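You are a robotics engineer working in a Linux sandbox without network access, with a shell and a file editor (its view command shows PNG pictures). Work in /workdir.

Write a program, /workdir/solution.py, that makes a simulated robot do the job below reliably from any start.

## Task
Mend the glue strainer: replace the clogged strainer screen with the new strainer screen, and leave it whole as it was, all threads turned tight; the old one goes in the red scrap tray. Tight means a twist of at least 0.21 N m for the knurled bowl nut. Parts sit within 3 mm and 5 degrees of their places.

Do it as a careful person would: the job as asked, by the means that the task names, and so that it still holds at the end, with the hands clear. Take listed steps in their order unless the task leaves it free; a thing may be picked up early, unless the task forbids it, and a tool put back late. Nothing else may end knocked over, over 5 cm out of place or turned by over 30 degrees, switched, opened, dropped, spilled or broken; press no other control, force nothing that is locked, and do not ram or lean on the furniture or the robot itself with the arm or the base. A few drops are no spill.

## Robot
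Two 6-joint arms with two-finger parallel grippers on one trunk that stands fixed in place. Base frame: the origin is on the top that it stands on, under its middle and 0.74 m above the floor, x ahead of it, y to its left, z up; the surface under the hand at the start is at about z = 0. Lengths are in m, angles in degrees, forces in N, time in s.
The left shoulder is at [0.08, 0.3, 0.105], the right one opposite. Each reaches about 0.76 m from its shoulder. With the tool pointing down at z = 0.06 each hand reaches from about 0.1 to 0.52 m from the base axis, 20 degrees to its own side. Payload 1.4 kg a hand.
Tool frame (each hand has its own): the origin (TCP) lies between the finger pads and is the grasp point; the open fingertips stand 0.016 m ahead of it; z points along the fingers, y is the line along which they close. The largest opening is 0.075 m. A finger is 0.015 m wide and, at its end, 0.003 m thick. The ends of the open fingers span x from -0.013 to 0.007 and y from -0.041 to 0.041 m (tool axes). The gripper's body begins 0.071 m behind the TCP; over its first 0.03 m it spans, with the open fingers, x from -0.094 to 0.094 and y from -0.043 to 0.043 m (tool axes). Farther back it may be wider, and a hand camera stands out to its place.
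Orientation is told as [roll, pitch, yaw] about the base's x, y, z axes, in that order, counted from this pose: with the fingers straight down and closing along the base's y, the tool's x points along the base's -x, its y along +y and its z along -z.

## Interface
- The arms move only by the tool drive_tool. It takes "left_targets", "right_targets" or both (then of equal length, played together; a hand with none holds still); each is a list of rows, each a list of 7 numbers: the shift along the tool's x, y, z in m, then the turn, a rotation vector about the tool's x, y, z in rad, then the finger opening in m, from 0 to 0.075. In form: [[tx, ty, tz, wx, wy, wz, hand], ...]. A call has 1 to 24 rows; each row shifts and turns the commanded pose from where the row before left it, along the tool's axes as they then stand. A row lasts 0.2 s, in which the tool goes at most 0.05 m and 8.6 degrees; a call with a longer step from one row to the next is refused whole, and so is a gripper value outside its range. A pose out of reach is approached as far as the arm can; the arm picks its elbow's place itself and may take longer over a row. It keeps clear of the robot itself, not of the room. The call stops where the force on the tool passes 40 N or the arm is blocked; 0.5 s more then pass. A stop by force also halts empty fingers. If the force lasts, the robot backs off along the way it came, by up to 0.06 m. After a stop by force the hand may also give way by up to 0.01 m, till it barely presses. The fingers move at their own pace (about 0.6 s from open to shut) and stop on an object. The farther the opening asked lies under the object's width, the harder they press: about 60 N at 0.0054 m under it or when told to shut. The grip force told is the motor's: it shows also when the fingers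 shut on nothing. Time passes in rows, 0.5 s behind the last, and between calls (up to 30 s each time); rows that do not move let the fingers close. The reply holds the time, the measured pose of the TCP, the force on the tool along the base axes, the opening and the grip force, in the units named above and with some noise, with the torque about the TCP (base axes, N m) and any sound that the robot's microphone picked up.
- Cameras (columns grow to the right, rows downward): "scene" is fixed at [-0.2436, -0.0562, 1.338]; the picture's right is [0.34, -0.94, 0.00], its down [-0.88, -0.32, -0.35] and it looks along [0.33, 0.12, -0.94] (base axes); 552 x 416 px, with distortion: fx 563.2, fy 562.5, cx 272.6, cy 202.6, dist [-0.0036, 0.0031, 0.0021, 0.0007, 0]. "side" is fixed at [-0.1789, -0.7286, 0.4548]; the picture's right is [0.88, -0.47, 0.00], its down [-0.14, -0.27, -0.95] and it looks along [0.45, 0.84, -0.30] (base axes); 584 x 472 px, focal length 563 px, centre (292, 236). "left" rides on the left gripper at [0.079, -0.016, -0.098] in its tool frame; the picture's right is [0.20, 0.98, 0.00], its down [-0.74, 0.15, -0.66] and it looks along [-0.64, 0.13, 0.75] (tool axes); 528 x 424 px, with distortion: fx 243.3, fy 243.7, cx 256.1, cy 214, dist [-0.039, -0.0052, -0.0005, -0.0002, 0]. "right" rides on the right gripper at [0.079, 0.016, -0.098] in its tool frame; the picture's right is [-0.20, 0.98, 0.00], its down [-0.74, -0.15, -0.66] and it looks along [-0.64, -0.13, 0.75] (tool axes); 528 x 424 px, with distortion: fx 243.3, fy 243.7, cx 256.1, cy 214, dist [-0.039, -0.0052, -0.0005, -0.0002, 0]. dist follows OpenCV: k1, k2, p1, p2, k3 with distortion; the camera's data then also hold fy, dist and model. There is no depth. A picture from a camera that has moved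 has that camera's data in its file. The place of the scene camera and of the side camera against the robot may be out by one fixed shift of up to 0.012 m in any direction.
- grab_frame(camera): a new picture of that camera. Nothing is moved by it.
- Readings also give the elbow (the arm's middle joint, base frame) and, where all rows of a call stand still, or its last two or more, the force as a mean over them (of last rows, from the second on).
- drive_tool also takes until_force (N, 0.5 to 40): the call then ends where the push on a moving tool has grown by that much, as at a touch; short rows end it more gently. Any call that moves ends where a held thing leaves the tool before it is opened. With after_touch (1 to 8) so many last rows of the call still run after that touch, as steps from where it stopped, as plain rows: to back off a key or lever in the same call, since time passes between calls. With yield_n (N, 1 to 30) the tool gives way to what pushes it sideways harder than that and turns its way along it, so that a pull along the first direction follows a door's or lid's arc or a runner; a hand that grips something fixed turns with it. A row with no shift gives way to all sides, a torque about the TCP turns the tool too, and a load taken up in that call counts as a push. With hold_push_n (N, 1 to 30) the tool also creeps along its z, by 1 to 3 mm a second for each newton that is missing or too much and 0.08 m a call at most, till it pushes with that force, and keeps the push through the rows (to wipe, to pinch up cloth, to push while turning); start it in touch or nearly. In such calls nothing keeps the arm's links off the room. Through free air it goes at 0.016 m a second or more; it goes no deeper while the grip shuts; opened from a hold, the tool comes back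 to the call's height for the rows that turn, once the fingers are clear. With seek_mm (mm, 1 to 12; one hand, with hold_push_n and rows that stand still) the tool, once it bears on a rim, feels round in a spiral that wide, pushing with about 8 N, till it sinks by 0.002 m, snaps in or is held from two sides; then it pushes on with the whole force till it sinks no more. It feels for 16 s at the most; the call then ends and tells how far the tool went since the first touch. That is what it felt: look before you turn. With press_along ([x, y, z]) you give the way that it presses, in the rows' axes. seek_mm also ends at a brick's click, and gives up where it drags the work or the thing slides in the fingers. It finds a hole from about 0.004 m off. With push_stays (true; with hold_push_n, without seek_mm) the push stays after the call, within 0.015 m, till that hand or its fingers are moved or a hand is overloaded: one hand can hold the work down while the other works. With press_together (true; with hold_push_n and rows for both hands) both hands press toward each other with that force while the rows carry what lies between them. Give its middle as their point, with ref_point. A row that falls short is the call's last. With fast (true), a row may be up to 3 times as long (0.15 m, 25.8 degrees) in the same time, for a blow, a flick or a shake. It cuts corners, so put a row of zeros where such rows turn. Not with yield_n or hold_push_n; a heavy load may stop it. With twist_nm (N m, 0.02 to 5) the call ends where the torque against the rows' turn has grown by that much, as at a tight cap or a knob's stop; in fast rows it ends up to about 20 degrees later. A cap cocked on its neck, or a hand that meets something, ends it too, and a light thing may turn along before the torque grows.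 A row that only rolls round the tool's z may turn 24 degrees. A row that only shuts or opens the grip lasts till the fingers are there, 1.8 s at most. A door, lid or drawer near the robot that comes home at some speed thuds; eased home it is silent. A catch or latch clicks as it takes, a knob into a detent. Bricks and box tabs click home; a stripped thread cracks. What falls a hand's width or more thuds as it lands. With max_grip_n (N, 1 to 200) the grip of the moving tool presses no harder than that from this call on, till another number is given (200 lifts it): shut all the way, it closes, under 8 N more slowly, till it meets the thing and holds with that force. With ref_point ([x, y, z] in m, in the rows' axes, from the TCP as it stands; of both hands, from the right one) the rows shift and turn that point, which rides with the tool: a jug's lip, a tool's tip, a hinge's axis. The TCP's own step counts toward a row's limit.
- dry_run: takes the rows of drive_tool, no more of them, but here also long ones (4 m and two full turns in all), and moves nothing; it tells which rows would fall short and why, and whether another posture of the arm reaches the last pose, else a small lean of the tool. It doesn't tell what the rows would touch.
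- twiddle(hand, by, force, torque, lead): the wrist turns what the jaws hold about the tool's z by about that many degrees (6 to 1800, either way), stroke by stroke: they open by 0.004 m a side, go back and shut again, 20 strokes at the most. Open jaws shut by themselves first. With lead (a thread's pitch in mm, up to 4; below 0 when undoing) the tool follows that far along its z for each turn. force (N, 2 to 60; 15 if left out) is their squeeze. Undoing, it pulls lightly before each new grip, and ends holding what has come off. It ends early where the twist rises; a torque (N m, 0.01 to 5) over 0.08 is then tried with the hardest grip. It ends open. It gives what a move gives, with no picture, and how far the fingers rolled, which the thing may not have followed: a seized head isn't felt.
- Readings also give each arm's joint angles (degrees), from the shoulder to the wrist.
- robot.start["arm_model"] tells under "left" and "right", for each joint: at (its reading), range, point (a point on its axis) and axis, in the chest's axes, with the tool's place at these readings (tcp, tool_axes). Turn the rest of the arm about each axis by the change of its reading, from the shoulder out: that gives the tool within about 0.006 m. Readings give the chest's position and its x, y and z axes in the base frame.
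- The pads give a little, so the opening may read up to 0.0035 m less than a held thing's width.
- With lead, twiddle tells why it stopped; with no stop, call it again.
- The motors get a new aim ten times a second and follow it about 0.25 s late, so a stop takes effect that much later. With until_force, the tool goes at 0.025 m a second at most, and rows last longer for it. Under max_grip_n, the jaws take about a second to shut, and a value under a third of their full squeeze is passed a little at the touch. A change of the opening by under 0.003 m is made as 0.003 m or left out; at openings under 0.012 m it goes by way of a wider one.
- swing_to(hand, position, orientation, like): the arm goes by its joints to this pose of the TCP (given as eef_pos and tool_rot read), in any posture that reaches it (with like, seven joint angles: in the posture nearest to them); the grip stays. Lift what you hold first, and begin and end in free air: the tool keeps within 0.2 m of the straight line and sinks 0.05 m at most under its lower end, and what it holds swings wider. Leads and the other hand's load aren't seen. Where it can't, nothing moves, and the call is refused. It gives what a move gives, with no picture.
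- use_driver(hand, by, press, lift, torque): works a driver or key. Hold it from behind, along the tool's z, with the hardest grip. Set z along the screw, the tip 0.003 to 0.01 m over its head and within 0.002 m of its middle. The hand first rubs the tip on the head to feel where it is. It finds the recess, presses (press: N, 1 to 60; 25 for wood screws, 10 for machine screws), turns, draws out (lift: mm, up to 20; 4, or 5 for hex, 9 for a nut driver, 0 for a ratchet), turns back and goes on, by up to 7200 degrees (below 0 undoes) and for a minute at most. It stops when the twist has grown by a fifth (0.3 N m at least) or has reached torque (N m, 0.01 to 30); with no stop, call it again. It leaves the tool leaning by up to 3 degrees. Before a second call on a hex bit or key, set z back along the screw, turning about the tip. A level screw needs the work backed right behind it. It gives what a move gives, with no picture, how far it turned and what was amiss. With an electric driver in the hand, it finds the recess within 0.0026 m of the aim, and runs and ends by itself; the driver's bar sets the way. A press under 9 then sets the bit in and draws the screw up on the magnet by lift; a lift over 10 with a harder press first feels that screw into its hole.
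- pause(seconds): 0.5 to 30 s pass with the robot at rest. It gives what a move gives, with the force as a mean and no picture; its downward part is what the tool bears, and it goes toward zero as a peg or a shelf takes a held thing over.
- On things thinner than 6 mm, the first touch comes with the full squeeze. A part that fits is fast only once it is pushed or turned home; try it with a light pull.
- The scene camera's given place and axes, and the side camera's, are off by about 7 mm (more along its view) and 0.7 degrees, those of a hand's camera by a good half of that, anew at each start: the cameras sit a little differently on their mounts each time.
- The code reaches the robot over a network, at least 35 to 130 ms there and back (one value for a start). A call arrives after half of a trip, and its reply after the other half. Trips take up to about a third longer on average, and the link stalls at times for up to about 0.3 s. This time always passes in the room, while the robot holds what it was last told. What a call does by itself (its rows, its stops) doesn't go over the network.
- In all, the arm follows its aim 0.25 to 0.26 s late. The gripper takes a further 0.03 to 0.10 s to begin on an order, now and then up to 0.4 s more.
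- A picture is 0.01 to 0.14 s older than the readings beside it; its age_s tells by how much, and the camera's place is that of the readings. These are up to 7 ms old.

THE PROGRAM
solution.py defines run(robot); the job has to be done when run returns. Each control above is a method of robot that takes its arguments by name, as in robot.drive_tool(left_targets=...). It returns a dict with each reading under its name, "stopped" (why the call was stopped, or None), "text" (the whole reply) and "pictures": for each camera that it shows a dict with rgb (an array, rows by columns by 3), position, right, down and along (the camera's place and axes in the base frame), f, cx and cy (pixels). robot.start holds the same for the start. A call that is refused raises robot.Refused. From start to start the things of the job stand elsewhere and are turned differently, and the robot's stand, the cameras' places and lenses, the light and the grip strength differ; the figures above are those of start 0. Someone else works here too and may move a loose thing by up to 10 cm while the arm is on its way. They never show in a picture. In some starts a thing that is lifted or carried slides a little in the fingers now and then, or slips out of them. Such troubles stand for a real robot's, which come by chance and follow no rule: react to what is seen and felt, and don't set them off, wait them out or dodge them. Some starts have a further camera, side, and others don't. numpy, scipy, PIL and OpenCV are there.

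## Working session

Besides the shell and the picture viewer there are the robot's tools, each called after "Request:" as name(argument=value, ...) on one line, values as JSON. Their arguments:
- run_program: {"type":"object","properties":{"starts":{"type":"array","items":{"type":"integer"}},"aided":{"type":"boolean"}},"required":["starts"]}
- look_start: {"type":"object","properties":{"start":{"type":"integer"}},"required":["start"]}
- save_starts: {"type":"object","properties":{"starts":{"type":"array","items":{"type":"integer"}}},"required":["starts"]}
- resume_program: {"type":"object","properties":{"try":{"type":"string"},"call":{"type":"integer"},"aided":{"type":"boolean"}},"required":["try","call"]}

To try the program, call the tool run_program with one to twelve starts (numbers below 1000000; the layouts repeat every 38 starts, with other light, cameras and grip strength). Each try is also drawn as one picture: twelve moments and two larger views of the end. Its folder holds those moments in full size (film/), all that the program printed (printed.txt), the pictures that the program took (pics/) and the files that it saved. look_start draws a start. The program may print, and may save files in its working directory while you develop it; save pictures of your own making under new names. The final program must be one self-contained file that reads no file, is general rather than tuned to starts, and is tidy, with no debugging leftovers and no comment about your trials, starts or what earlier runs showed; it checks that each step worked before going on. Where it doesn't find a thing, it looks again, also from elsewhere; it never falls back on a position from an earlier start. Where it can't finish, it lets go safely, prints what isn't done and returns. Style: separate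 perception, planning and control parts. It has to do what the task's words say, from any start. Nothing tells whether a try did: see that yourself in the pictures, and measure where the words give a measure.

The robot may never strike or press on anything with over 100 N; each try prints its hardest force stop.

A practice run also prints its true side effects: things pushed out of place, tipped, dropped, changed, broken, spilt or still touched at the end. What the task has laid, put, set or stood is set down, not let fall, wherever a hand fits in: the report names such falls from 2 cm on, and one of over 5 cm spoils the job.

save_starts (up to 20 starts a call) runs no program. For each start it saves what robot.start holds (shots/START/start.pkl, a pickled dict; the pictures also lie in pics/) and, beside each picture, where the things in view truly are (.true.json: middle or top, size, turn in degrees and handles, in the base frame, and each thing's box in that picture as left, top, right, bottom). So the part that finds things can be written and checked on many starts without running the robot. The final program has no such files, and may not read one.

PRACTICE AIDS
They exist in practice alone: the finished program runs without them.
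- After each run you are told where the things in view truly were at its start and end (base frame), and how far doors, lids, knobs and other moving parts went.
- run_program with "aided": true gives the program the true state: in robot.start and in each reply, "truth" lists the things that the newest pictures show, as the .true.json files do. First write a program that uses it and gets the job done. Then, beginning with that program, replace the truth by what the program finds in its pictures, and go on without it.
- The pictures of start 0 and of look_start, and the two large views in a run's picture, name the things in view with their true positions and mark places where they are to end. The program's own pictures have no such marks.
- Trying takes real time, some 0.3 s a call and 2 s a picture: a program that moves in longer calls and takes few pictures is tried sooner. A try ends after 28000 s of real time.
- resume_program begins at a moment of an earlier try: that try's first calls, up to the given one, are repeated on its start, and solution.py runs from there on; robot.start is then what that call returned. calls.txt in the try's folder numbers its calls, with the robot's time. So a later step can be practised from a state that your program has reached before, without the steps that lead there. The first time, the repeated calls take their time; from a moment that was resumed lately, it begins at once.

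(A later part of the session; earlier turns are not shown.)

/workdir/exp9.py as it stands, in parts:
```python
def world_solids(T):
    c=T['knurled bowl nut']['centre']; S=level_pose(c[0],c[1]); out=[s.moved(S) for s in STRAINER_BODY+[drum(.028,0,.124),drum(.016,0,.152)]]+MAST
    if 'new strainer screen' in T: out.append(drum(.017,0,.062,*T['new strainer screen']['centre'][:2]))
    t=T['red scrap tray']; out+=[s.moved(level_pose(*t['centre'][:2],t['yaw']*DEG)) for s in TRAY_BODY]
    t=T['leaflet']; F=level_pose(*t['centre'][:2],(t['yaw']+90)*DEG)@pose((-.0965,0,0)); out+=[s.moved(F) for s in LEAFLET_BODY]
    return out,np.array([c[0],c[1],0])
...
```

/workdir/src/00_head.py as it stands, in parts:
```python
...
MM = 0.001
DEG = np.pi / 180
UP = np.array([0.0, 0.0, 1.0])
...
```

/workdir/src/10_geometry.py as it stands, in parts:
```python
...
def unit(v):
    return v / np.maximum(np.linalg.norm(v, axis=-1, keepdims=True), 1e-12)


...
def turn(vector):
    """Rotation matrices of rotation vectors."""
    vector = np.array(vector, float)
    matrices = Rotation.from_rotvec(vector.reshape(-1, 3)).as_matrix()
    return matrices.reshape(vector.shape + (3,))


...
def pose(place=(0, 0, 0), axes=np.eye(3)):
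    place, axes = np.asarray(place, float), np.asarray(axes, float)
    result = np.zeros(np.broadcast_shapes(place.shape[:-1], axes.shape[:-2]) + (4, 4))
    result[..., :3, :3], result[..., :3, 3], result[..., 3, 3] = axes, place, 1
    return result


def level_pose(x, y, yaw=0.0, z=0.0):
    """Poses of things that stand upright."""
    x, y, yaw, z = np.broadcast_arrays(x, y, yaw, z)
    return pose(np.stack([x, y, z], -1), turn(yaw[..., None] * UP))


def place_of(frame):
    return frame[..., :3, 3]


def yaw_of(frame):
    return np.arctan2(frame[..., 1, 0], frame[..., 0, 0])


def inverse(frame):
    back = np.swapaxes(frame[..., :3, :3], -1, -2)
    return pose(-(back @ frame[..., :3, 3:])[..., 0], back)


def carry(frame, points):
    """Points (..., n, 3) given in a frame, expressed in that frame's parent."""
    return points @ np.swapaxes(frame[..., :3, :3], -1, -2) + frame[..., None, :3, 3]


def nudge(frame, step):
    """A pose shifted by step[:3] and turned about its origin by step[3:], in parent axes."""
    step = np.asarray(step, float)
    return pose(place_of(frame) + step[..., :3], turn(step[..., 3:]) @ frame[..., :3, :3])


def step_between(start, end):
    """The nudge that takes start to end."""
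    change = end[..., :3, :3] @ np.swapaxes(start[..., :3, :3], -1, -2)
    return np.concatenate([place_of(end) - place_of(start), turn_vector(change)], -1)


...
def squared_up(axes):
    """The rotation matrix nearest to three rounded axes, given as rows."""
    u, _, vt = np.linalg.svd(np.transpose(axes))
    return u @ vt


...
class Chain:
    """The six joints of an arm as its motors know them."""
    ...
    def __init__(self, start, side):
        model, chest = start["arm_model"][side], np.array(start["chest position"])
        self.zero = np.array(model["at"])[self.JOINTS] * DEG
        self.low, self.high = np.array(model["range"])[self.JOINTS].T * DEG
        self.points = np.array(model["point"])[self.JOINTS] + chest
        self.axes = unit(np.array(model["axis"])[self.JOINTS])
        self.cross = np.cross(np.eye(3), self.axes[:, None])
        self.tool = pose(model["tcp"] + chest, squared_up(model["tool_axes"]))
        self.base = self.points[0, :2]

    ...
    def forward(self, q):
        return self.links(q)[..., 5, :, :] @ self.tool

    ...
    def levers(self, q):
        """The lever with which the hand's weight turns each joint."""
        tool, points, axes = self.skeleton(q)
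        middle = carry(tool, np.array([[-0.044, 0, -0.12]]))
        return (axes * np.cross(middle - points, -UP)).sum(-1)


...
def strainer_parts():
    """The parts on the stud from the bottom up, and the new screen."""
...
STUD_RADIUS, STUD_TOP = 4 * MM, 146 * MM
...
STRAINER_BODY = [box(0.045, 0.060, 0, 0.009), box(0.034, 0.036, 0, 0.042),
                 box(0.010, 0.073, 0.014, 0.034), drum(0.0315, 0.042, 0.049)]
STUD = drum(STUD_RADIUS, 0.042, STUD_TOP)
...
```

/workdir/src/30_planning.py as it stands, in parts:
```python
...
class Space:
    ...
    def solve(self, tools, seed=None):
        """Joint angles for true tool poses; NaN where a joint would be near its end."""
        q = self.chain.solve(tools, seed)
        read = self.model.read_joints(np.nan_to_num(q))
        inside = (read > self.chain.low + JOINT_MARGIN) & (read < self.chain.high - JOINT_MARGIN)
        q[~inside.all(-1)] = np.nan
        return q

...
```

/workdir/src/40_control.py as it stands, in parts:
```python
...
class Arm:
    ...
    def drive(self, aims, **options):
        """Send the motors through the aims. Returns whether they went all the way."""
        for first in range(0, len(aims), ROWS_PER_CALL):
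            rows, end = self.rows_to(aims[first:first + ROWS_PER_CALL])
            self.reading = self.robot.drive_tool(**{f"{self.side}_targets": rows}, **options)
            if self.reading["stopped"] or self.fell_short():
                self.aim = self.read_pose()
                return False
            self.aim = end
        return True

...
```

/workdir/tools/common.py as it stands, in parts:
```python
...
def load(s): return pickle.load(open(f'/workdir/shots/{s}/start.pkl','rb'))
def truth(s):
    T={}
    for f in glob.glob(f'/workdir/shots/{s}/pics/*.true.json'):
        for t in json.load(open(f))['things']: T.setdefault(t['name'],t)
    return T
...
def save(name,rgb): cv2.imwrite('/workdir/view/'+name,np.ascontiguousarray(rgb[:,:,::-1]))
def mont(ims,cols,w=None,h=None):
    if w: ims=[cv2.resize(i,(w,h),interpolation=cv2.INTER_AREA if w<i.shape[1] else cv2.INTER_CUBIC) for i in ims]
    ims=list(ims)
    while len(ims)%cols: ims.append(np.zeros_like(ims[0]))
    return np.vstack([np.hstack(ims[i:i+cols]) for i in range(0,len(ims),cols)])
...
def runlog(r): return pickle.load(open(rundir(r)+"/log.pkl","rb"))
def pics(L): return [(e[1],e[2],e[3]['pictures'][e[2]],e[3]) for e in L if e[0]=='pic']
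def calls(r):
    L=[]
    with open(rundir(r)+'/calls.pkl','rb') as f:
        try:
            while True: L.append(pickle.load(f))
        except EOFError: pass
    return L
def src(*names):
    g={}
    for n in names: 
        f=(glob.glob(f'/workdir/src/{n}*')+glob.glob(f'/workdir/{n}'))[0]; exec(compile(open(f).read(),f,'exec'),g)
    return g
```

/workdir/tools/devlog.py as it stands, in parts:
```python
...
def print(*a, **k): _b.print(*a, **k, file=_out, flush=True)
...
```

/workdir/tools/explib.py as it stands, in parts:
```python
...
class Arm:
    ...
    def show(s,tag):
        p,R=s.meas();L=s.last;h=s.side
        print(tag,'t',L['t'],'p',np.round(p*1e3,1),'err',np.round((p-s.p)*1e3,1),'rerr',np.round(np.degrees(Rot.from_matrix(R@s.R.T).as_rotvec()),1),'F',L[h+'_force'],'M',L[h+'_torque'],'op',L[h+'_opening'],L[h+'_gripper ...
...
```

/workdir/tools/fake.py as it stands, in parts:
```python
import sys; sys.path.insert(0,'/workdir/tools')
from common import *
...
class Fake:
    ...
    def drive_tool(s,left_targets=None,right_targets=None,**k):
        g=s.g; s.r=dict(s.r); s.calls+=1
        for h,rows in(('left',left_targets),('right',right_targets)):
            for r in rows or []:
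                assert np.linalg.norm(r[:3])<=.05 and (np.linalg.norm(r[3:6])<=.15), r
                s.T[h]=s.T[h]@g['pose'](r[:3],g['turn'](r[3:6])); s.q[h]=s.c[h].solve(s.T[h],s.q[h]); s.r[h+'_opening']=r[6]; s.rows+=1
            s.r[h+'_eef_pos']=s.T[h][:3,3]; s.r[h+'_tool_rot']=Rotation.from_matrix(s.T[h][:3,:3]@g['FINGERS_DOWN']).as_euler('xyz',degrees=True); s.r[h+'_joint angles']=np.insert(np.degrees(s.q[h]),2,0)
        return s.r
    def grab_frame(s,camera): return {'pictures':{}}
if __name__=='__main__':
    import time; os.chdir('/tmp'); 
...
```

View /workdir/view/a.png

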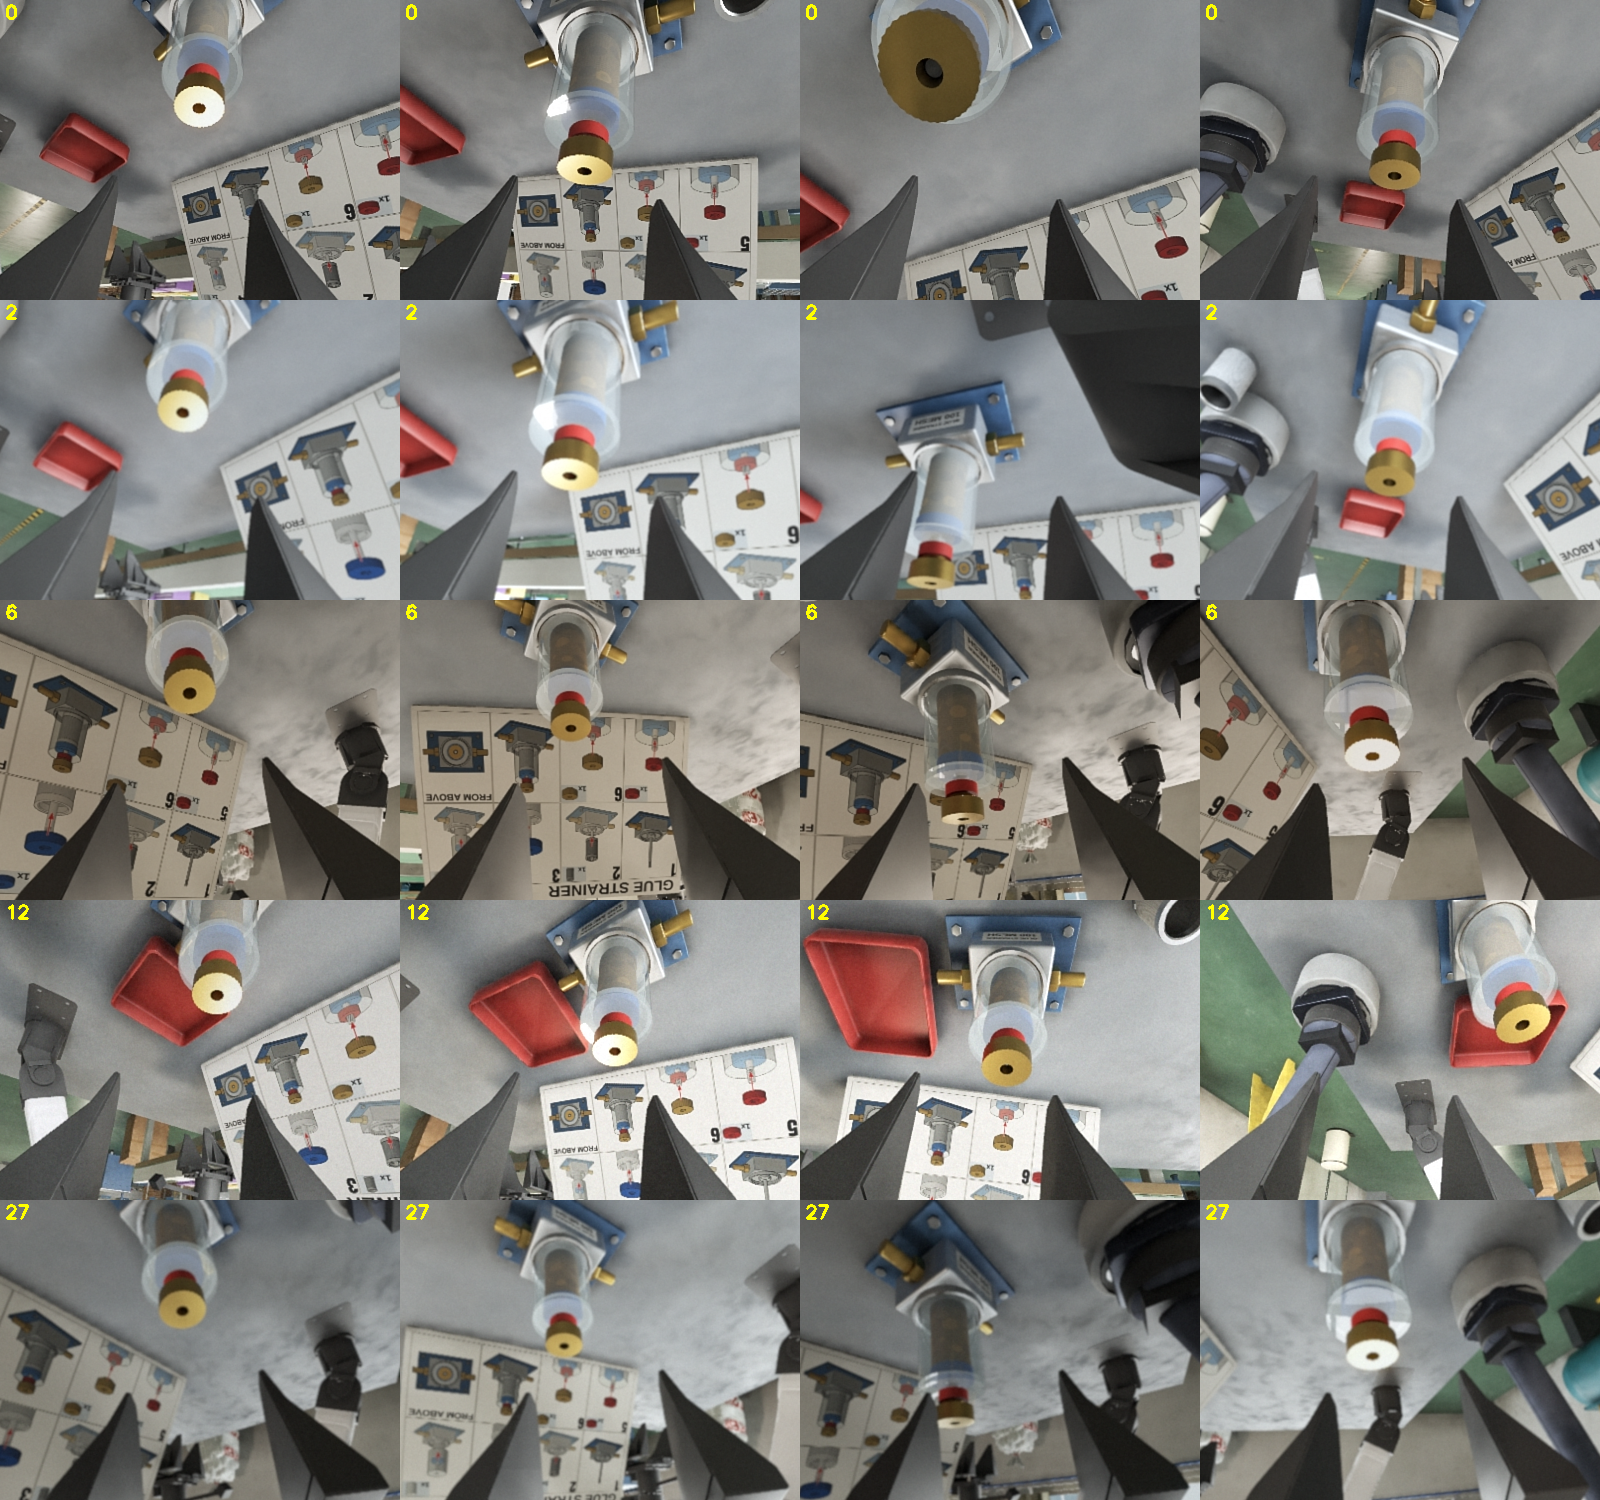

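```bash
cd /workdir && cat > src/20_vision.py <<'EOF'
# ======================================================================================
# Perception
# ======================================================================================

# A tint is a direction in log(red, green, blue) in which a thing stands out.
TINTS = {"blue": (-1, 0, 1), "not blue": (1, 0, -1), "red": (1, -1, 0), "brass": (0.6, 0.6, -0.9),
         "dark": (-0.4, -0.4, -0.4), "light": (0.4, 0.4, 0.4), "any": (0, 0, 0)}


def ramp(value, low, high):
    return np.clip((value - low) / (high - low), 0, 1)


def blocked(eye, points, solids, grow=0.0):
    """Whether a solid lies between the eye and each point."""
    hidden = np.zeros(points.shape[:-1], bool)
    for solid in solids:
        half = np.add(solid.half, solid.pad + grow)
        start = (eye - place_of(solid.frame)) @ solid.frame[:3, :3]
        span = (points - eye) @ solid.frame[:3, :3]
        span = np.where(np.abs(span) < 1e-9, 1e-9, span)
        ends = (-half - start) / span, (half - start) / span
        enter, leave = np.minimum(*ends).max(-1), np.maximum(*ends).min(-1)
        if solid.round:
            square = (span[..., :2] ** 2).sum(-1)
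            middle = -(span[..., :2] @ start[:2]) / square
            width = middle ** 2 - (start[:2] @ start[:2] - half[0] ** 2) / square
            width = np.sign(width) * np.sqrt(np.abs(width))
            enter, leave = np.maximum(enter, middle - width), np.minimum(leave, middle + width)
        hidden |= (enter < leave) & (enter > 0) & (enter < 1)
    return hidden


class View:
    """A picture, the camera that took it, and maps of its colours and edges."""

    def __init__(self, picture):
        self.given = pose(picture["position"], squared_up([picture[k] for k in ("right", "down", "along")]))
        self.frame = self.given
        self.focal = np.array([picture["f"], picture.get("fy", picture["f"])])
        self.centre = np.array([picture["cx"], picture["cy"]])
        self.dist = picture.get("dist", np.zeros(5))
        self.rgb = cv2.GaussianBlur(np.asarray(picture["rgb"], np.float32), (0, 0), 0.5)
        self.size = np.array(self.rgb.shape[1::-1])
        self.open = np.ones(self.rgb.shape[:2], np.uint8)      # 0 where the hand itself shows
        self.maps = {}

    def eye(self):
        return place_of(self.frame)

    def pixels(self, points):
        """Where points show; far outside the picture if they lie behind or beside the camera."""
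        local = (points - self.eye()) @ self.frame[:3, :3]
        depth = np.maximum(local[..., 2], 1e-6)
        x, y = local[..., 0] / depth, local[..., 1] / depth
        k1, k2, p1, p2, k3 = self.dist
        r2 = np.minimum(x * x + y * y, 3.0)
        gain = 1 + r2 * (k1 + r2 * (k2 + r2 * k3))
        bent = [x * (gain + 2 * p1 * y) + p2 * r2, y * (gain + 2 * p2 * x) + p1 * r2]
        return np.clip(np.stack(bent, -1) * self.focal + self.centre, -1e4, 1e4)

    def at(self, image, pixels):
        """The values of a map at pixels; 0 outside it and on the hand."""
        column, row = np.moveaxis(np.rint(pixels).astype(int), -1, 0)
        inside = (column > 0) & (column < self.size[0] - 1) & (row > 0) & (row < self.size[1] - 1)
        column, row = column * inside, row * inside
        return image[row, column] * (inside & (self.open[row, column] > 0))

    def shows(self, points):
        return self.at(self.open, self.pixels(points)) > 0

    def leave_out(self, corners):
        hull = cv2.convexHull(np.rint(self.pixels(corners)).astype(np.int32))
        cv2.fillConvexPoly(self.open, hull, 0)
        cv2.polylines(self.open, [hull], True, 0, 4)

    def colours_at(self, pixels):
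        pixels = pixels.astype(np.float32)
        return cv2.remap(self.rgb, pixels[..., 0], pixels[..., 1], cv2.INTER_LINEAR,
                         borderMode=cv2.BORDER_REPLICATE)

    def map(self, name):
        """From 0 to 1, how much each pixel has a colour; "level" is its log brightness."""
        if name not in self.maps:
            logs = np.log(self.rgb + 8)
            top = self.pixels(np.mgrid[0:0.5:0.01, -0.4:0.4:0.01, 0:1].reshape(3, -1).T)
            top = top[self.at(self.open, top) > 0]
            grey = np.log(self.colours_at(top[None])[0] + 8) if len(top) > 100 else logs.reshape(-1, 3)
            level = logs.mean(-1)
            red, green, blue = np.moveaxis(logs - np.median(grey - grey.mean(1, keepdims=True), 0), -1, 0)
            self.maps.update(level=level, red=ramp(red - green, 0.4, 0.7), blue=ramp(blue - red, 0.15, 0.5),
                             brass=ramp(green - blue, 0.2, 0.5) * ramp(red - green, -0.05, 0.05),
                             plain=1 - ramp(np.ptp([red, green, blue], axis=0), 0.15, 0.4))
        return self.maps[name]

    def edges(self, blur):
        """Complex map: the strength of edges, from 0 to 1, at twice the angle of their normal."""
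        if blur not in self.maps:
            logs = cv2.GaussianBlur(np.log(self.rgb + 20), (0, 0), 0.7)
            dx, dy = (cv2.Sobel(logs, -1, *order, scale=1 / 8) for order in ((1, 0), (0, 1)))
            xx, yy, xy = (cv2.GaussianBlur(m.mean(-1), (0, 0), blur) for m in (dx * dx, dy * dy, dx * dy))
            self.maps[blur] = (xx - yy + 2j * xy) / (xx + yy + 0.015 ** 2 / blur)
        return self.maps[blur]


@dataclass
class Outline:
    """Points on the edges of a thing, as seen from one or many eyes."""
    points: np.ndarray      # (..., n, 3)
    along: np.ndarray       # the edge's direction
    inward: np.ndarray      # toward the side that has the tint
    tint: np.ndarray
    weight: np.ndarray      # (..., n, 1); 0 where the edge is not to be seen

    @staticmethod
    def of(points, along, inward, tint, weight=1.0):
        *vectors, weight = np.broadcast_arrays(points, along, inward, np.array(TINTS[tint], float),
                                               np.asarray(weight, float)[..., None])
        return Outline(*vectors, weight[..., :1])

    @staticmethod
    def join(pieces):
        lead = np.broadcast_shapes(*(piece.points.shape[:-2] for piece in pieces))
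        return Outline(*(np.concatenate([np.broadcast_to(a, lead + a.shape[-2:]) for a in arrays], -2)
                         for arrays in zip(*(vars(piece).values() for piece in pieces))))

    def moved(self, frame):
        axes = np.swapaxes(frame[..., :3, :3], -1, -2)
        return Outline(carry(frame, self.points), self.along @ axes, self.inward @ axes, self.tint, self.weight)

    def behind(self, solids, eye, grow=1.5 * MM):
        """The outline without what the solids hide."""
        seen = ~blocked(eye, self.points, solids, grow)
        return Outline(self.points, self.along, self.inward, self.tint, self.weight * seen[..., None])


def segment(start, end, inward, count, tint, weight=1.0):
    start, end = np.asarray(start, float)[..., None, :], np.asarray(end, float)[..., None, :]
    points = start + (end - start) * ((np.arange(count)[:, None] + 1) / (count + 1))
    return Outline.of(points, unit(end - start), np.asarray(inward, float)[..., None, :], tint,
                      np.asarray(weight)[..., None])


def arc(radius, height, middle, half, count, tint, weight=1.0):
    """Part of a level circle about the z axis, reaching `half` to either side of the angle `middle`."""
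    angles = np.asarray(middle)[..., None] + np.multiply.outer(half, (2 * np.arange(count) + 1) / count - 1)
    outward = np.stack([np.cos(angles), np.sin(angles), 0 * angles], -1)
    return Outline.of(radius * outward + height * UP, np.cross(UP, outward), -outward, tint,
                      np.asarray(weight)[..., None])


def facing(eye, radius):
    """The direction of the eye from the z axis, and half the angle of a cylinder that it sees."""
    away = np.maximum(np.hypot(eye[..., 0], eye[..., 1]), radius)
    return np.arctan2(eye[..., 1], eye[..., 0]), np.arccos(radius / away)


def flanks(eye, radius, bottom, top, count, tint):
    """The two lines that bound an upright cylinder."""
    middle, half = facing(eye, radius)
    lines = []
    for angle in (middle - half, middle + half):
        outward = np.stack([np.cos(angle), np.sin(angle), 0 * angle], -1)
        foot = radius * outward
        lines.append(segment(foot + bottom * UP, foot + top * UP, -outward, count, tint, half > 0.3))
    return Outline.join(lines)


def drum_outline(eye, radius, bottom, top, count, tint):
    """The silhouette of an upright cylinder, from above."""
    middle, half = facing(eye, radius)
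    return Outline.join([arc(radius, top, middle + np.pi, np.pi - half, count, tint),
                         arc(radius, bottom, middle, half, count * 2 // 3, tint, half > 0.3),
                         flanks(eye, radius, bottom, top, int(count * (top - bottom) / radius / 7) + 1, tint)])


def box_outline(eye, half_x, half_y, bottom, top, count, tint):
    """The silhouette of a level box from above, without its upright edges."""
    pieces = []
    for x, y in ((1, 0), (0, 1), (-1, 0), (0, -1)):
        outward = np.array([x, y, 0.0])
        middle, side = outward * [half_x, half_y, 0], np.array([-y * half_x, x * half_y, 0])
        middle = middle + np.where((eye - middle) @ outward > 0, bottom, top)[..., None] * UP
        pieces.append(segment(middle - side, middle + side, -outward, count, tint))
    return Outline.join(pieces)


def likeness(view, outline, blur):
    """From about 0 to 1, how well the picture's edges run along outlines (..., n)."""
    pixels = view.pixels(outline.points)
    along = view.pixels(outline.points + 0.2 * MM * outline.along) - pixels
    along = along[..., 0] + 1j * along[..., 1]
    agreement = -(view.at(view.edges(blur), pixels) * np.conj(along) ** 2).real / (np.abs(along) ** 2 + 1e-12)
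    weight = outline.weight[..., 0]
    return (agreement * weight).sum(-1) / np.maximum(weight.sum(-1), 1)


def trace(view, outline, reach):
    """Look across an outline, `reach` pixels either way, for the edges it stands for.

    Returns the pixels found, the normals there, their weights, and which points were in sight.
    """
    pixels = view.pixels(outline.points)
    along = unit(view.pixels(outline.points + 0.1 * MM * outline.along) - pixels)
    normals = np.stack([-along[:, 1], along[:, 0]], 1)
    inward = view.pixels(outline.points + 0.1 * MM * outline.inward) - pixels
    normals *= np.where((normals * inward).sum(1) < 0, -1, 1)[:, None]
    shifts = np.arange(-reach - 1.5, reach + 1.6, 0.25)
    colours = view.colours_at(pixels[:, None] + shifts[:, None] * normals[:, None])
    strength = np.linalg.norm(colours[:, 9:-3] - colours[:, 3:-9], axis=-1)
    logs = np.log(colours + 8)
    tinted = ((logs[:, 12:] - logs[:, :-12]) * outline.tint[:, None]).sum(-1)
    strength *= np.where(outline.tint.any(1)[:, None], ramp(tinted, 0, 0.2), 1)
    shifts = shifts[6:-6]
    peaks = strength == ndimage.maximum_filter1d(strength, 5, axis=1)
    peaks[:, [0, -1]] = False
    merit = peaks * np.sqrt(strength) * np.exp(-(shifts / reach) ** 2)
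    best = merit.argmax(1)
    in_sight = (view.at(view.open, pixels) > 0) & (outline.weight[:, 0] > 0)
    found = ramp((strength * peaks)[np.arange(len(best)), best], 4, 12) * in_sight
    return pixels + shifts[best, None] * normals, normals, found * outline.weight[:, 0], in_sight


@dataclass
class Fit:
    """A thing's pose as fitted to the edges in one picture."""
    frame: np.ndarray
    rates: np.ndarray       # |rates @ nudge - misses| is how badly a nudged pose fits the edges alone
    misses: np.ndarray
    in_sight: float         # share of the outline that could be seen
    matched: float          # share of that which lies on an edge


EDGE_NOISE = 0.7    # pixels


def fit_outline(view, outline_from, start, spread, reaches, hiders=()):
    """Move a thing from `start` till its outline lies on the picture's edges.

    outline_from(eye) gives the outline in the thing's own frame; `spread` holds the
    standard deviations, or the covariance, of the nudge that may be needed.
    """
    stiffness = np.linalg.inv(np.diag(np.square(spread)) if np.ndim(spread) == 1 else spread)
    step, probes = np.zeros(6), np.vstack([np.zeros(6), 1e-6 * np.eye(6)])
    for reach in reaches:
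        frame = nudge(start, step)
        outline = outline_from(carry(inverse(frame), view.eye()[None])[0])
        found, normals, weight, in_sight = trace(view, outline.moved(frame).behind(hiders, view.eye()), reach)
        for _ in range(4):
            frame = nudge(start, step)
            off = ((found - view.pixels(carry(nudge(frame, probes), outline.points))) * normals).sum(-1)
            trust = np.sqrt(weight / (1 + (off[0] / max(reach / 4, 0.5)) ** 2)) / max(reach / 4, EDGE_NOISE)
            rates, misses = (off[0] - off[1:]).T / 1e-6 * trust[:, None], off[0] * trust
            step += np.linalg.solve(rates.T @ rates + stiffness, rates.T @ misses - stiffness @ step)
    basis, rates = np.linalg.qr(rates)
    on_edge = (weight > 0.3 * outline.weight[:, 0]) & (np.abs(off[0]) < 1)
    return Fit(frame, rates, basis.T @ misses, in_sight.sum() / max((outline.weight > 0).sum(), 1),
               on_edge.sum() / max(in_sight.sum(), 1))


EOF
cat > src/21_things.py <<'EOF'
# ---- what the things look like

G = dict(px=44.6, py=59.3, ph=5.0, bx=35.5, by=50.6, bz=9.0, br=4.2, kx=34, ky=36, kz=41, fr=6.2, fz=23.5, fy=71.5,
         ro=31, ri=28.5, rz=48, sr=12.5, sz=49, st=4.0, tip=145, tr=3.2,
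         nr=15.3, nb=5.5, nt=18, nh=4, cr=12, cb=0, br2=27, bt=82)


def g(*names):
    return [G[n] * MM for n in names]


def foot_outline(eye, count=24):
    """The strainer's blue plate, the block on it and the two brass fittings."""
    pieces = [box_outline(eye, *g("px", "py"), 0, *g("ph"), count, "blue"),
              box_outline(eye, *g("kx", "ky", "ph", "kz"), count // 2, "not blue")]
    for side in (-1, 1):
        frame = pose((0, 0, *g("fz")), turn([-side * np.pi / 2, 0, 0]))
        local = carry(inverse(frame), eye[..., None, :])[..., 0, :]
        middle, half = facing(local, *g("fr"))
        beyond = local[..., 2] > G["fy"] * MM
        pieces += [flanks(local, *g("fr"), 48 * MM, *g("fy"), count // 4, "brass").moved(frame),
                   arc(*g("fr", "fy"), middle + np.pi * beyond, 1.0, count // 5, "brass").moved(frame)]
    return pieces


def part_outline(part, eye, count=36):
    """A part on its own: its silhouette, the near rim of its top and its hole."""
    tint = part.tint if part.tint in TINTS else "any"
    radius, bottom, top, hole = part.radius, 0, part.height, part.hole
    if part.name == "nut":
        radius, bottom, top, hole = g("nr", "nb", "nt", "nh")
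    middle, half = facing(eye, radius)
    pieces = [drum_outline(eye, radius, bottom, top, count, tint),
              arc(radius, top, middle, half, count // 2, "any", 0.5 * (half > 0.3))]
    if part.tint != "pale" and not part.on_stud or part.name == "nut":
        pieces.append(arc(hole, top, middle, np.pi, int(count * hole / radius) + 2,
                          "dark" if part.tint in ("mesh", "brass") else "any"))
    return Outline.join(pieces)


def strainer_outline(eye, stack):
    """The strainer with the given parts on its stud."""
    plate, block, *fittings = foot_outline(eye)
    above = [STUD] + [part.solid().moved(pose(part.seat * UP)) for part in stack]
    body, pipes, ring = STRAINER_BODY[1:]
    pieces = [plate.behind([body, pipes, ring] + above, eye), block.behind([pipes, ring] + above, eye)]
    pieces += [piece.behind([body, ring] + above, eye) for piece in fittings]
    for x, y in ((1, 1), (1, -1), (-1, 1), (-1, -1)):
        at = np.array([x * G["bx"], y * G["by"], 0]) * MM
        bolt = drum_outline(eye - at, *g("br", "ph", "bz"), 6, "not blue").moved(pose(at))
        pieces.append(bolt.behind([body, pipes, ring] + above, eye))
    names = [part.name for part in stack]
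    if "nut" in names:
        nut = stack[-1]
        pieces.append(part_outline(nut, eye - nut.seat * UP).moved(pose(nut.seat * UP)))
    else:
        foot = max([0.056] + [part.seat + part.height + 0.003 for part in stack])
        pieces.append(flanks(eye, *g("st"), foot, G["tip"] * MM - 0.002, int((0.146 - foot) / 0.005) + 4, "any"))
        pieces.append(arc(*g("tr", "tip"), facing(eye, STUD_RADIUS)[0] + np.pi, 1.0, 6, "any"))
    if "bowl" not in names:
        far = facing(eye, STUD_RADIUS)[0] + np.pi
        pieces.append(arc(*g("ri", "rz"), far, 1.3, 16, "dark", 0.5).behind(above, eye))
    return Outline.join(pieces)


# The outlines of the right hand's fingers as its camera sees them, each from the outer edge of
# its root over the tip to the inner edge, in mm from the finger's face. The left hand mirrors them.
FINGER_EDGES = {-1: [(5.0, -23.8, -63.7), (7.7, -20.9, -49.9), (7.5, -6.1, -14.0), (7.3, -1.7, 13.0),
                     (4.8, -0.5, 15.8), (-6.3, 0.0, 14.5), (-53.8, -2.9, -36.3)],
                1: [(6.0, 24.4, -61.7), (6.2, 24.4, -53.8), (6.9, 6.5, -12.7), (7.5, 1.5, 12.9),
                    (4.7, -0.1, 16.1), (-8.3, -0.7, 12.7), (-61.3, 2.8, -46.5)]}


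def finger_corners(side, opening):
    mirror = [1, -1 if side == "left" else 1, 1]
    return [(np.array(edge) * MM + [0, sign * opening / 2, 0]) * mirror for sign, edge in FINGER_EDGES.items()]


def fingers_outline(side, opening):
    pieces = []
    for corners in finger_corners(side, opening):
        middle = corners[[1, 2, 5, 6]].mean(0)
        pieces += [segment(a, b, unit(middle - (a + b) / 2), count, "dark")
                   for a, b, count in zip(corners, corners[1:], (3, 12, 8, 2, 3, 14))]
    return Outline.join(pieces)


EOF
cat > src/22_model.py <<'EOF'
# ---- where an arm truly is

class ArmModel:
    """How an arm truly stands, and where its camera sits, given what its motors read.

    The unknowns are fitted to pictures of the arm's own fingers and of the strainer, whose
    place is fitted along with them.
    """
    OFFSET, SAG, MOUNT, STRAINER = slice(0, 6), slice(6, 12), slice(12, 18), slice(18, 21)
    UNEXPLAINED = np.array([0.4 * MM] * 3 + [0.15 * DEG] * 3)

    def __init__(self, start, side):
        self.side, self.chain = side, Chain(start, side)
        self.mount = inverse(self.chain.tool) @ View(start["pictures"][side]).given
        self.expected = np.zeros(21)
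        self.spread = np.r_[[2 * DEG] * 6, [0.001, 0.05, 0.05, 0.1, 0.001, 0.001], [4 * MM] * 3, [0.4 * DEG] * 3, 1, 1, 1]
        self.values, self.covariance = self.expected.copy(), np.diag(self.spread ** 2)
        self.sightings = []

    def expect_strainer(self, frame, within):
        self.expected[self.STRAINER] = self.values[self.STRAINER] = *place_of(frame)[:2], yaw_of(frame)
        self.spread[self.STRAINER] = within, within, within / 0.1
        self.refit()

    def strainer(self, values=None):
        values = self.values if values is None else values
        return level_pose(*np.moveaxis(values[..., self.STRAINER], -1, 0))

    def error(self, q, values):
        return values[..., self.OFFSET] + values[..., self.SAG] * self.chain.levers(q)

    def true_joints(self, read):
        return read + self.error(read, self.values)

    def read_joints(self, q):
        return q - self.error(q - self.error(q, self.values), self.values)

    def true_mount(self, values=None):
        return nudge(self.mount, (self.values if values is None else values)[..., self.MOUNT])

    def camera(self, read, values=None):
        values = self.values if values is None else values
        return self.chain.forward(read + self.error(read, values)) @ self.true_mount(values)

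    def predict(self, read, values):
        """The camera's pose from the strainer at these readings, or from the tool if there are none."""
        if read is None:
            return self.true_mount(values)
        return inverse(self.strainer(values)) @ self.camera(read, values)

    def shift(self, read, frame, believed, values):
        """The nudge from a fitted frame to where the unknowns put the thing, for a camera at `believed`."""
        return step_between(frame, believed @ inverse(self.predict(read, values)))

    def trials(self):
        return self.values + np.vstack([np.zeros(21), 1e-6 * np.eye(21)])

    def doubt(self, read, frame, believed):
        """The covariance of the pose in which the strainer, or the tool, will show."""
        shifts = self.shift(read, frame, believed, self.trials())
        rates = (shifts[1:] - shifts[0]).T / 1e-6
        return rates @ self.covariance @ rates.T + np.diag(self.UNEXPLAINED ** 2) * 4

    def note(self, read, fit, believed):
        """Learn from a fit of the strainer, or of the fingers if `read` is None."""
        loose = fit.rates * self.UNEXPLAINED * (0.3 if read is None else 1)
        soften = np.linalg.inv(np.linalg.cholesky(np.eye(6) + loose @ loose.T))
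        self.sightings.append((read, fit.frame, believed, soften @ fit.rates, soften @ fit.misses))
        self.refit()

    def refit(self):
        for _ in range(3):
            trials = self.trials()
            rows = [(trials - self.expected) / self.spread]
            for read, frame, believed, rates, misses in self.sightings:
                off = self.shift(read, frame, believed, trials) @ rates.T - misses
                rows.append(off / np.sqrt(1 + off[0] @ off[0] / 25))
            off = np.hstack(rows)
            rates = (off[1:] - off[0]).T / 1e-6
            self.covariance = np.linalg.inv(rates.T @ rates)
            self.values = self.values - self.covariance @ rates.T @ off[0]


EOF
cat > tools/vis.py <<'EOF'
import sys; sys.path.insert(0,'/workdir/tools')
from common import *
def draw(view,outlines,sc=2,box=None,im=None):
    if im is None: im=cv2.resize(np.clip(view.rgb,0,255).astype(np.uint8),None,fx=sc,fy=sc,interpolation=cv2.INTER_CUBIC)
    for o in outlines:
        px=view.pixels(o.points); ok=(o.weight[:,0]>0)&(view.at(view.open,px)>0)
        for u in px[ok]: cv2.circle(im,tuple(((u+.5)*sc-.5).round().astype(int).tolist()),1 if sc>2 else 0,(0,255,0),-1)
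    if box is not None:
        x0,y0,w,h=[int(b*sc) for b in box]; im=cv2.copyMakeBorder(im,900,900,900,900,0)[y0+900:y0+900+h,x0+900:x0+900+w]
    return im
EOF
cat > /tmp/cal.py <<'EOF'
import sys; sys.path.insert(0,'/workdir/tools')
from vis import *
_g=src('00','10','20','21','22'); globals().update(_g); np.set_printoptions(precision=2,suppress=True,linewidth=200)
def handpics(run):
    C=calls(run); st=C[0][2]; last=st; out=[]
    for n,k,r in C[1:]:
        if n=='drive_tool': last=r
        elif k['camera']!='scene': out.append((k['camera'],r['pictures'][k['camera']],last))
    return st,out
def oldpics(run):
    out=[]
    for e in runlog(run):
        if e[0]=='drive': last=e[5]
        elif e[1] in('cal','bare'): out.append(('left',e[3]['pictures']['left'],last))
    return load(1),out
def fingers(m,v,op,first):
    v.frame=m.true_mount(); o=fingers_outline(m.side,op); start=np.eye(4)
    if first:
        d=np.mgrid[-12:13:1.5,-12:13:1.5,-12:13:1.5].reshape(3,-1).T*MM; s=likeness(v,o.moved(pose(d)),1.5); start=pose(d[s.argmax()])
    f=fit_outline(v,lambda e:o,start,m.doubt(None,start,v.frame),(4,3,2)); m.note(None,f,v.frame); return f
def mask(m,v,op):
    v.frame=m.true_mount()
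    for c in finger_corners(m.side,op): v.leave_out(c[[2,3,4,5,6]]); v.leave_out(c[[0,1,2,6]])
def coarse(v,S,stack):
    eye=carry(inverse(S),v.eye()[None])[0]; o=strainer_outline(eye,stack); o=Outline(*(a[o.weight[:,0]>0] for a in vars(o).values())); low=o.points[:,2]<.06
    sub=lambda k:Outline(*(a[k] for a in vars(o).values()))
    d=np.mgrid[-30:31:3,-30:31:3,-24:25:8,0:1,0:1,-8:9:4].reshape(6,-1).T*[MM,MM,MM,DEG,DEG,DEG]; F=nudge(S,d); s=likeness(v,sub(low).moved(F),1.5); best=[]
    for i in np.argsort(-s)[:6]:
        d=np.mgrid[0:1,0:1,0:1,-9:9.1:.75,-9:9.1:.75,0:1].reshape(6,-1).T*DEG; F2=nudge(F[i],d); s2=likeness(v,sub(~low).moved(F2),1.5)
        f=fit_outline(v,lambda e:strainer_outline(e,stack),F2[s2.argmax()],[.01,.01,.015,.04,.04,.06],(5,4,3,2)); best.append(f)
    return max(best,key=lambda f:f.matched*f.in_sight)
def calib(st,P,S,stack,show=True):
    side=P[0][0]; m=ArmModel(st,side); m.expect_strainer(S,.0003); V=[View(p) for _,p,_ in P]; ops=[r[side+'_opening'] for _,_,r in P]
    out=[fingers(m,View(st['pictures'][side]),.075,True).matched]+[fingers(m,v,op,False).matched for v,op in list(zip(V,ops))[:6]]
    if show: print('fingers',np.array(out),m.values[12:15]*1e3,m.values[15:18]/DEG)
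    Q=[m.chain.solve(v.given@inverse(m.mount),np.array(r[side+'_joint angles'])[Chain.JOINTS]*DEG) for v,(_,_,r) in zip(V,P)]
    for v,op,q in zip(V,ops,Q): mask(m,v,op); v.frame=m.camera(q)
    cs=carry(S,np.array([[x,y,0] for x in(-.06,0,.06) for y in(-.07,0,.07)])); order=sorted(range(len(V)),key=lambda i:-V[i].shows(cs).sum()+3*V[i].eye()[2]*-1); log=[]
    for n,i in enumerate(order):
        v=V[i]; v.frame=m.camera(Q[i]); S=m.strainer()
        f=coarse(v,S,stack) if n<3 else fit_outline(v,lambda e:strainer_outline(e,stack),S,m.doubt(Q[i],S,v.frame),(6,4,3,2))
        if f.matched>.5: m.note(Q[i],f,v.frame)
        log.append((f.in_sight,f.matched))
    if show: print(np.array(log).T[:,:14]); print('dq',m.values[:6]/DEG,'sag',m.values[7:10],m.values[12:15]*1e3,m.values[15:18]/DEG)
    for v,q in zip(V,Q): v.frame=m.camera(q)
    return m,V,Q,ops,order
stack,new=strainer_parts()
for p in stack: p.on_stud=True
def datasets(show=True):
    D=[]
    for s in (0,2,6,12,27):
        st,P=handpics('011_start%d'%s); D.append(calib(st,P,level_pose(*truth(s)['knurled bowl nut']['centre'][:2]),stack,show)+(stack,))
    st,P=oldpics('009'); D.append(calib(st,P,level_pose(.17,.15),[],show)+([],))
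    return D
if __name__=='__main__':
    ims=[]
    for m,V,Q,ops,order,stk in datasets():
        v=V[order[2]]; S=m.strainer(); c=v.pixels(place_of(S)+[0,0,.09]); ims.append(draw(v,[strainer_outline(v.eye()-place_of(S),stk).moved(S)],3,(c[0]-90,c[1]-90,180,190)))
    save('a.png',mont(ims,3))
EOF
time python /tmp/cal.py
```

```text
fingers [0.9  0.93 0.75 0.75 0.9  0.87 0.9 ] [-0.48  2.66  7.5 ] [-0.39 -0.06  0.42]
[[0.66 1.   1.   0.75 0.87 0.87 0.7  0.71 0.69 0.65 0.65 0.68 0.69 0.68]
 [0.75 0.78 0.29 0.77 0.74 0.71 0.8  0.74 0.96 0.77 0.77 0.73 0.8  0.78]]
dq [-0.78  0.56  0.95 -0.36 -0.43  0.24] sag [-0.01 -0.    0.05] [-0.63  2.49  7.58] [-0.44 -0.01  0.36]
fingers [0.98 0.81 0.73 0.79 0.79 0.88 0.92] [-3.19  3.08  7.65] [-0.13  0.07  0.03]
[[0.76 1.   1.   0.77 0.9  0.8  0.8  0.75 0.66 0.72 0.7  0.72 0.74 0.69]
 [0.74 0.79 0.77 0.61 0.68 0.65 0.8  0.7  0.33 0.62 0.76 0.83 0.7  0.65]]
dq [-2.19  1.69 -0.2   1.34 -0.45 -0.83] sag [-0.04  0.06  0.08] [-3.25  3.05  7.87] [-0.14  0.03  0.  ]
fingers [1.   0.88 0.87 0.76 0.87 0.9  0.96] [-9.14 -1.48  5.67] [ 0.2  -0.29 -0.56]
[[0.81 0.9  0.92 0.82 0.64 0.86 0.84 0.82 0.58 1.   1.   0.71 0.62 0.55]
 [0.72 0.77 0.73 0.65 0.73 0.8  0.61 0.83 0.72 0.67 0.52 0.79 0.81 0.81]]
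dq [0.29 0.77 0.43 0.48 1.65 2.66] sag [ 0.   -0.    0.02] [-9.19 -1.49  5.76] [ 0.19 -0.3  -0.56]
fingers [0.96 0.92 0.96 0.75 0.94 0.9  0.96] [1.55 2.99 1.41] [-0.41 -0.12  0.3 ]
[[1.   0.76 1.   1.   0.84 0.81 0.64 0.64 0.84 1.   0.85 0.66 0.57 0.54]
 [0.8  0.75 0.81 0.77 0.76 0.79 0.72 0.8  0.72 0.73 0.55 0.77 0.81 0.72]]
dq [ 1.85  0.28  0.84 -2.5   0.23  1.69] sag [-0.01 -0.   -0.  ] [1.38 2.51 1.44] [-0.55 -0.06  0.14]
fingers [0.95 0.93 0.81 0.81 0.92 0.94 0.93] [ 2.49 -2.42 -3.74] [-0.05 -0.23 -0.58]
[[1.   1.   0.93 1.   0.86 0.9  0.83 0.94 0.86 0.65 0.71 0.87 0.81 0.61]
 [0.75 0.69 0.77 0.74 0.71 0.61 0.7  0.69 0.72 0.71 0.75 0.72 0.63 0.43]]
dq [ 0.35  0.05  1.28 -0.42 -0.4   0.06] sag [ 0.03 -0.04  0.06] [ 2.12 -2.34 -4.51] [-0.04  0.14 -0.57]
fingers [0.93 0.73 0.74 0.71 0.87 0.93 0.98] [-9.67  3.34  5.24] [0.05 0.02 0.39]
[[1.   1.   1.   1.   1.   1.   0.88 1.   1.   1.   1.   1.   1.   1.  ]
 [0.48 0.79 0.78 0.76 0.73 0.77 0.81 0.83 0.86 0.8  0.79 0.82 0.81 0.83]]
dq [ 1.74 -1.57  0.28 -0.79  1.51  2.34] sag [ 0.08 -0.01  0.11] [-9.87  2.9   5.06] [-0.07  0.15  0.24]
real	0m17.249s
user	0m14.799s
sys	0m2.529s
```

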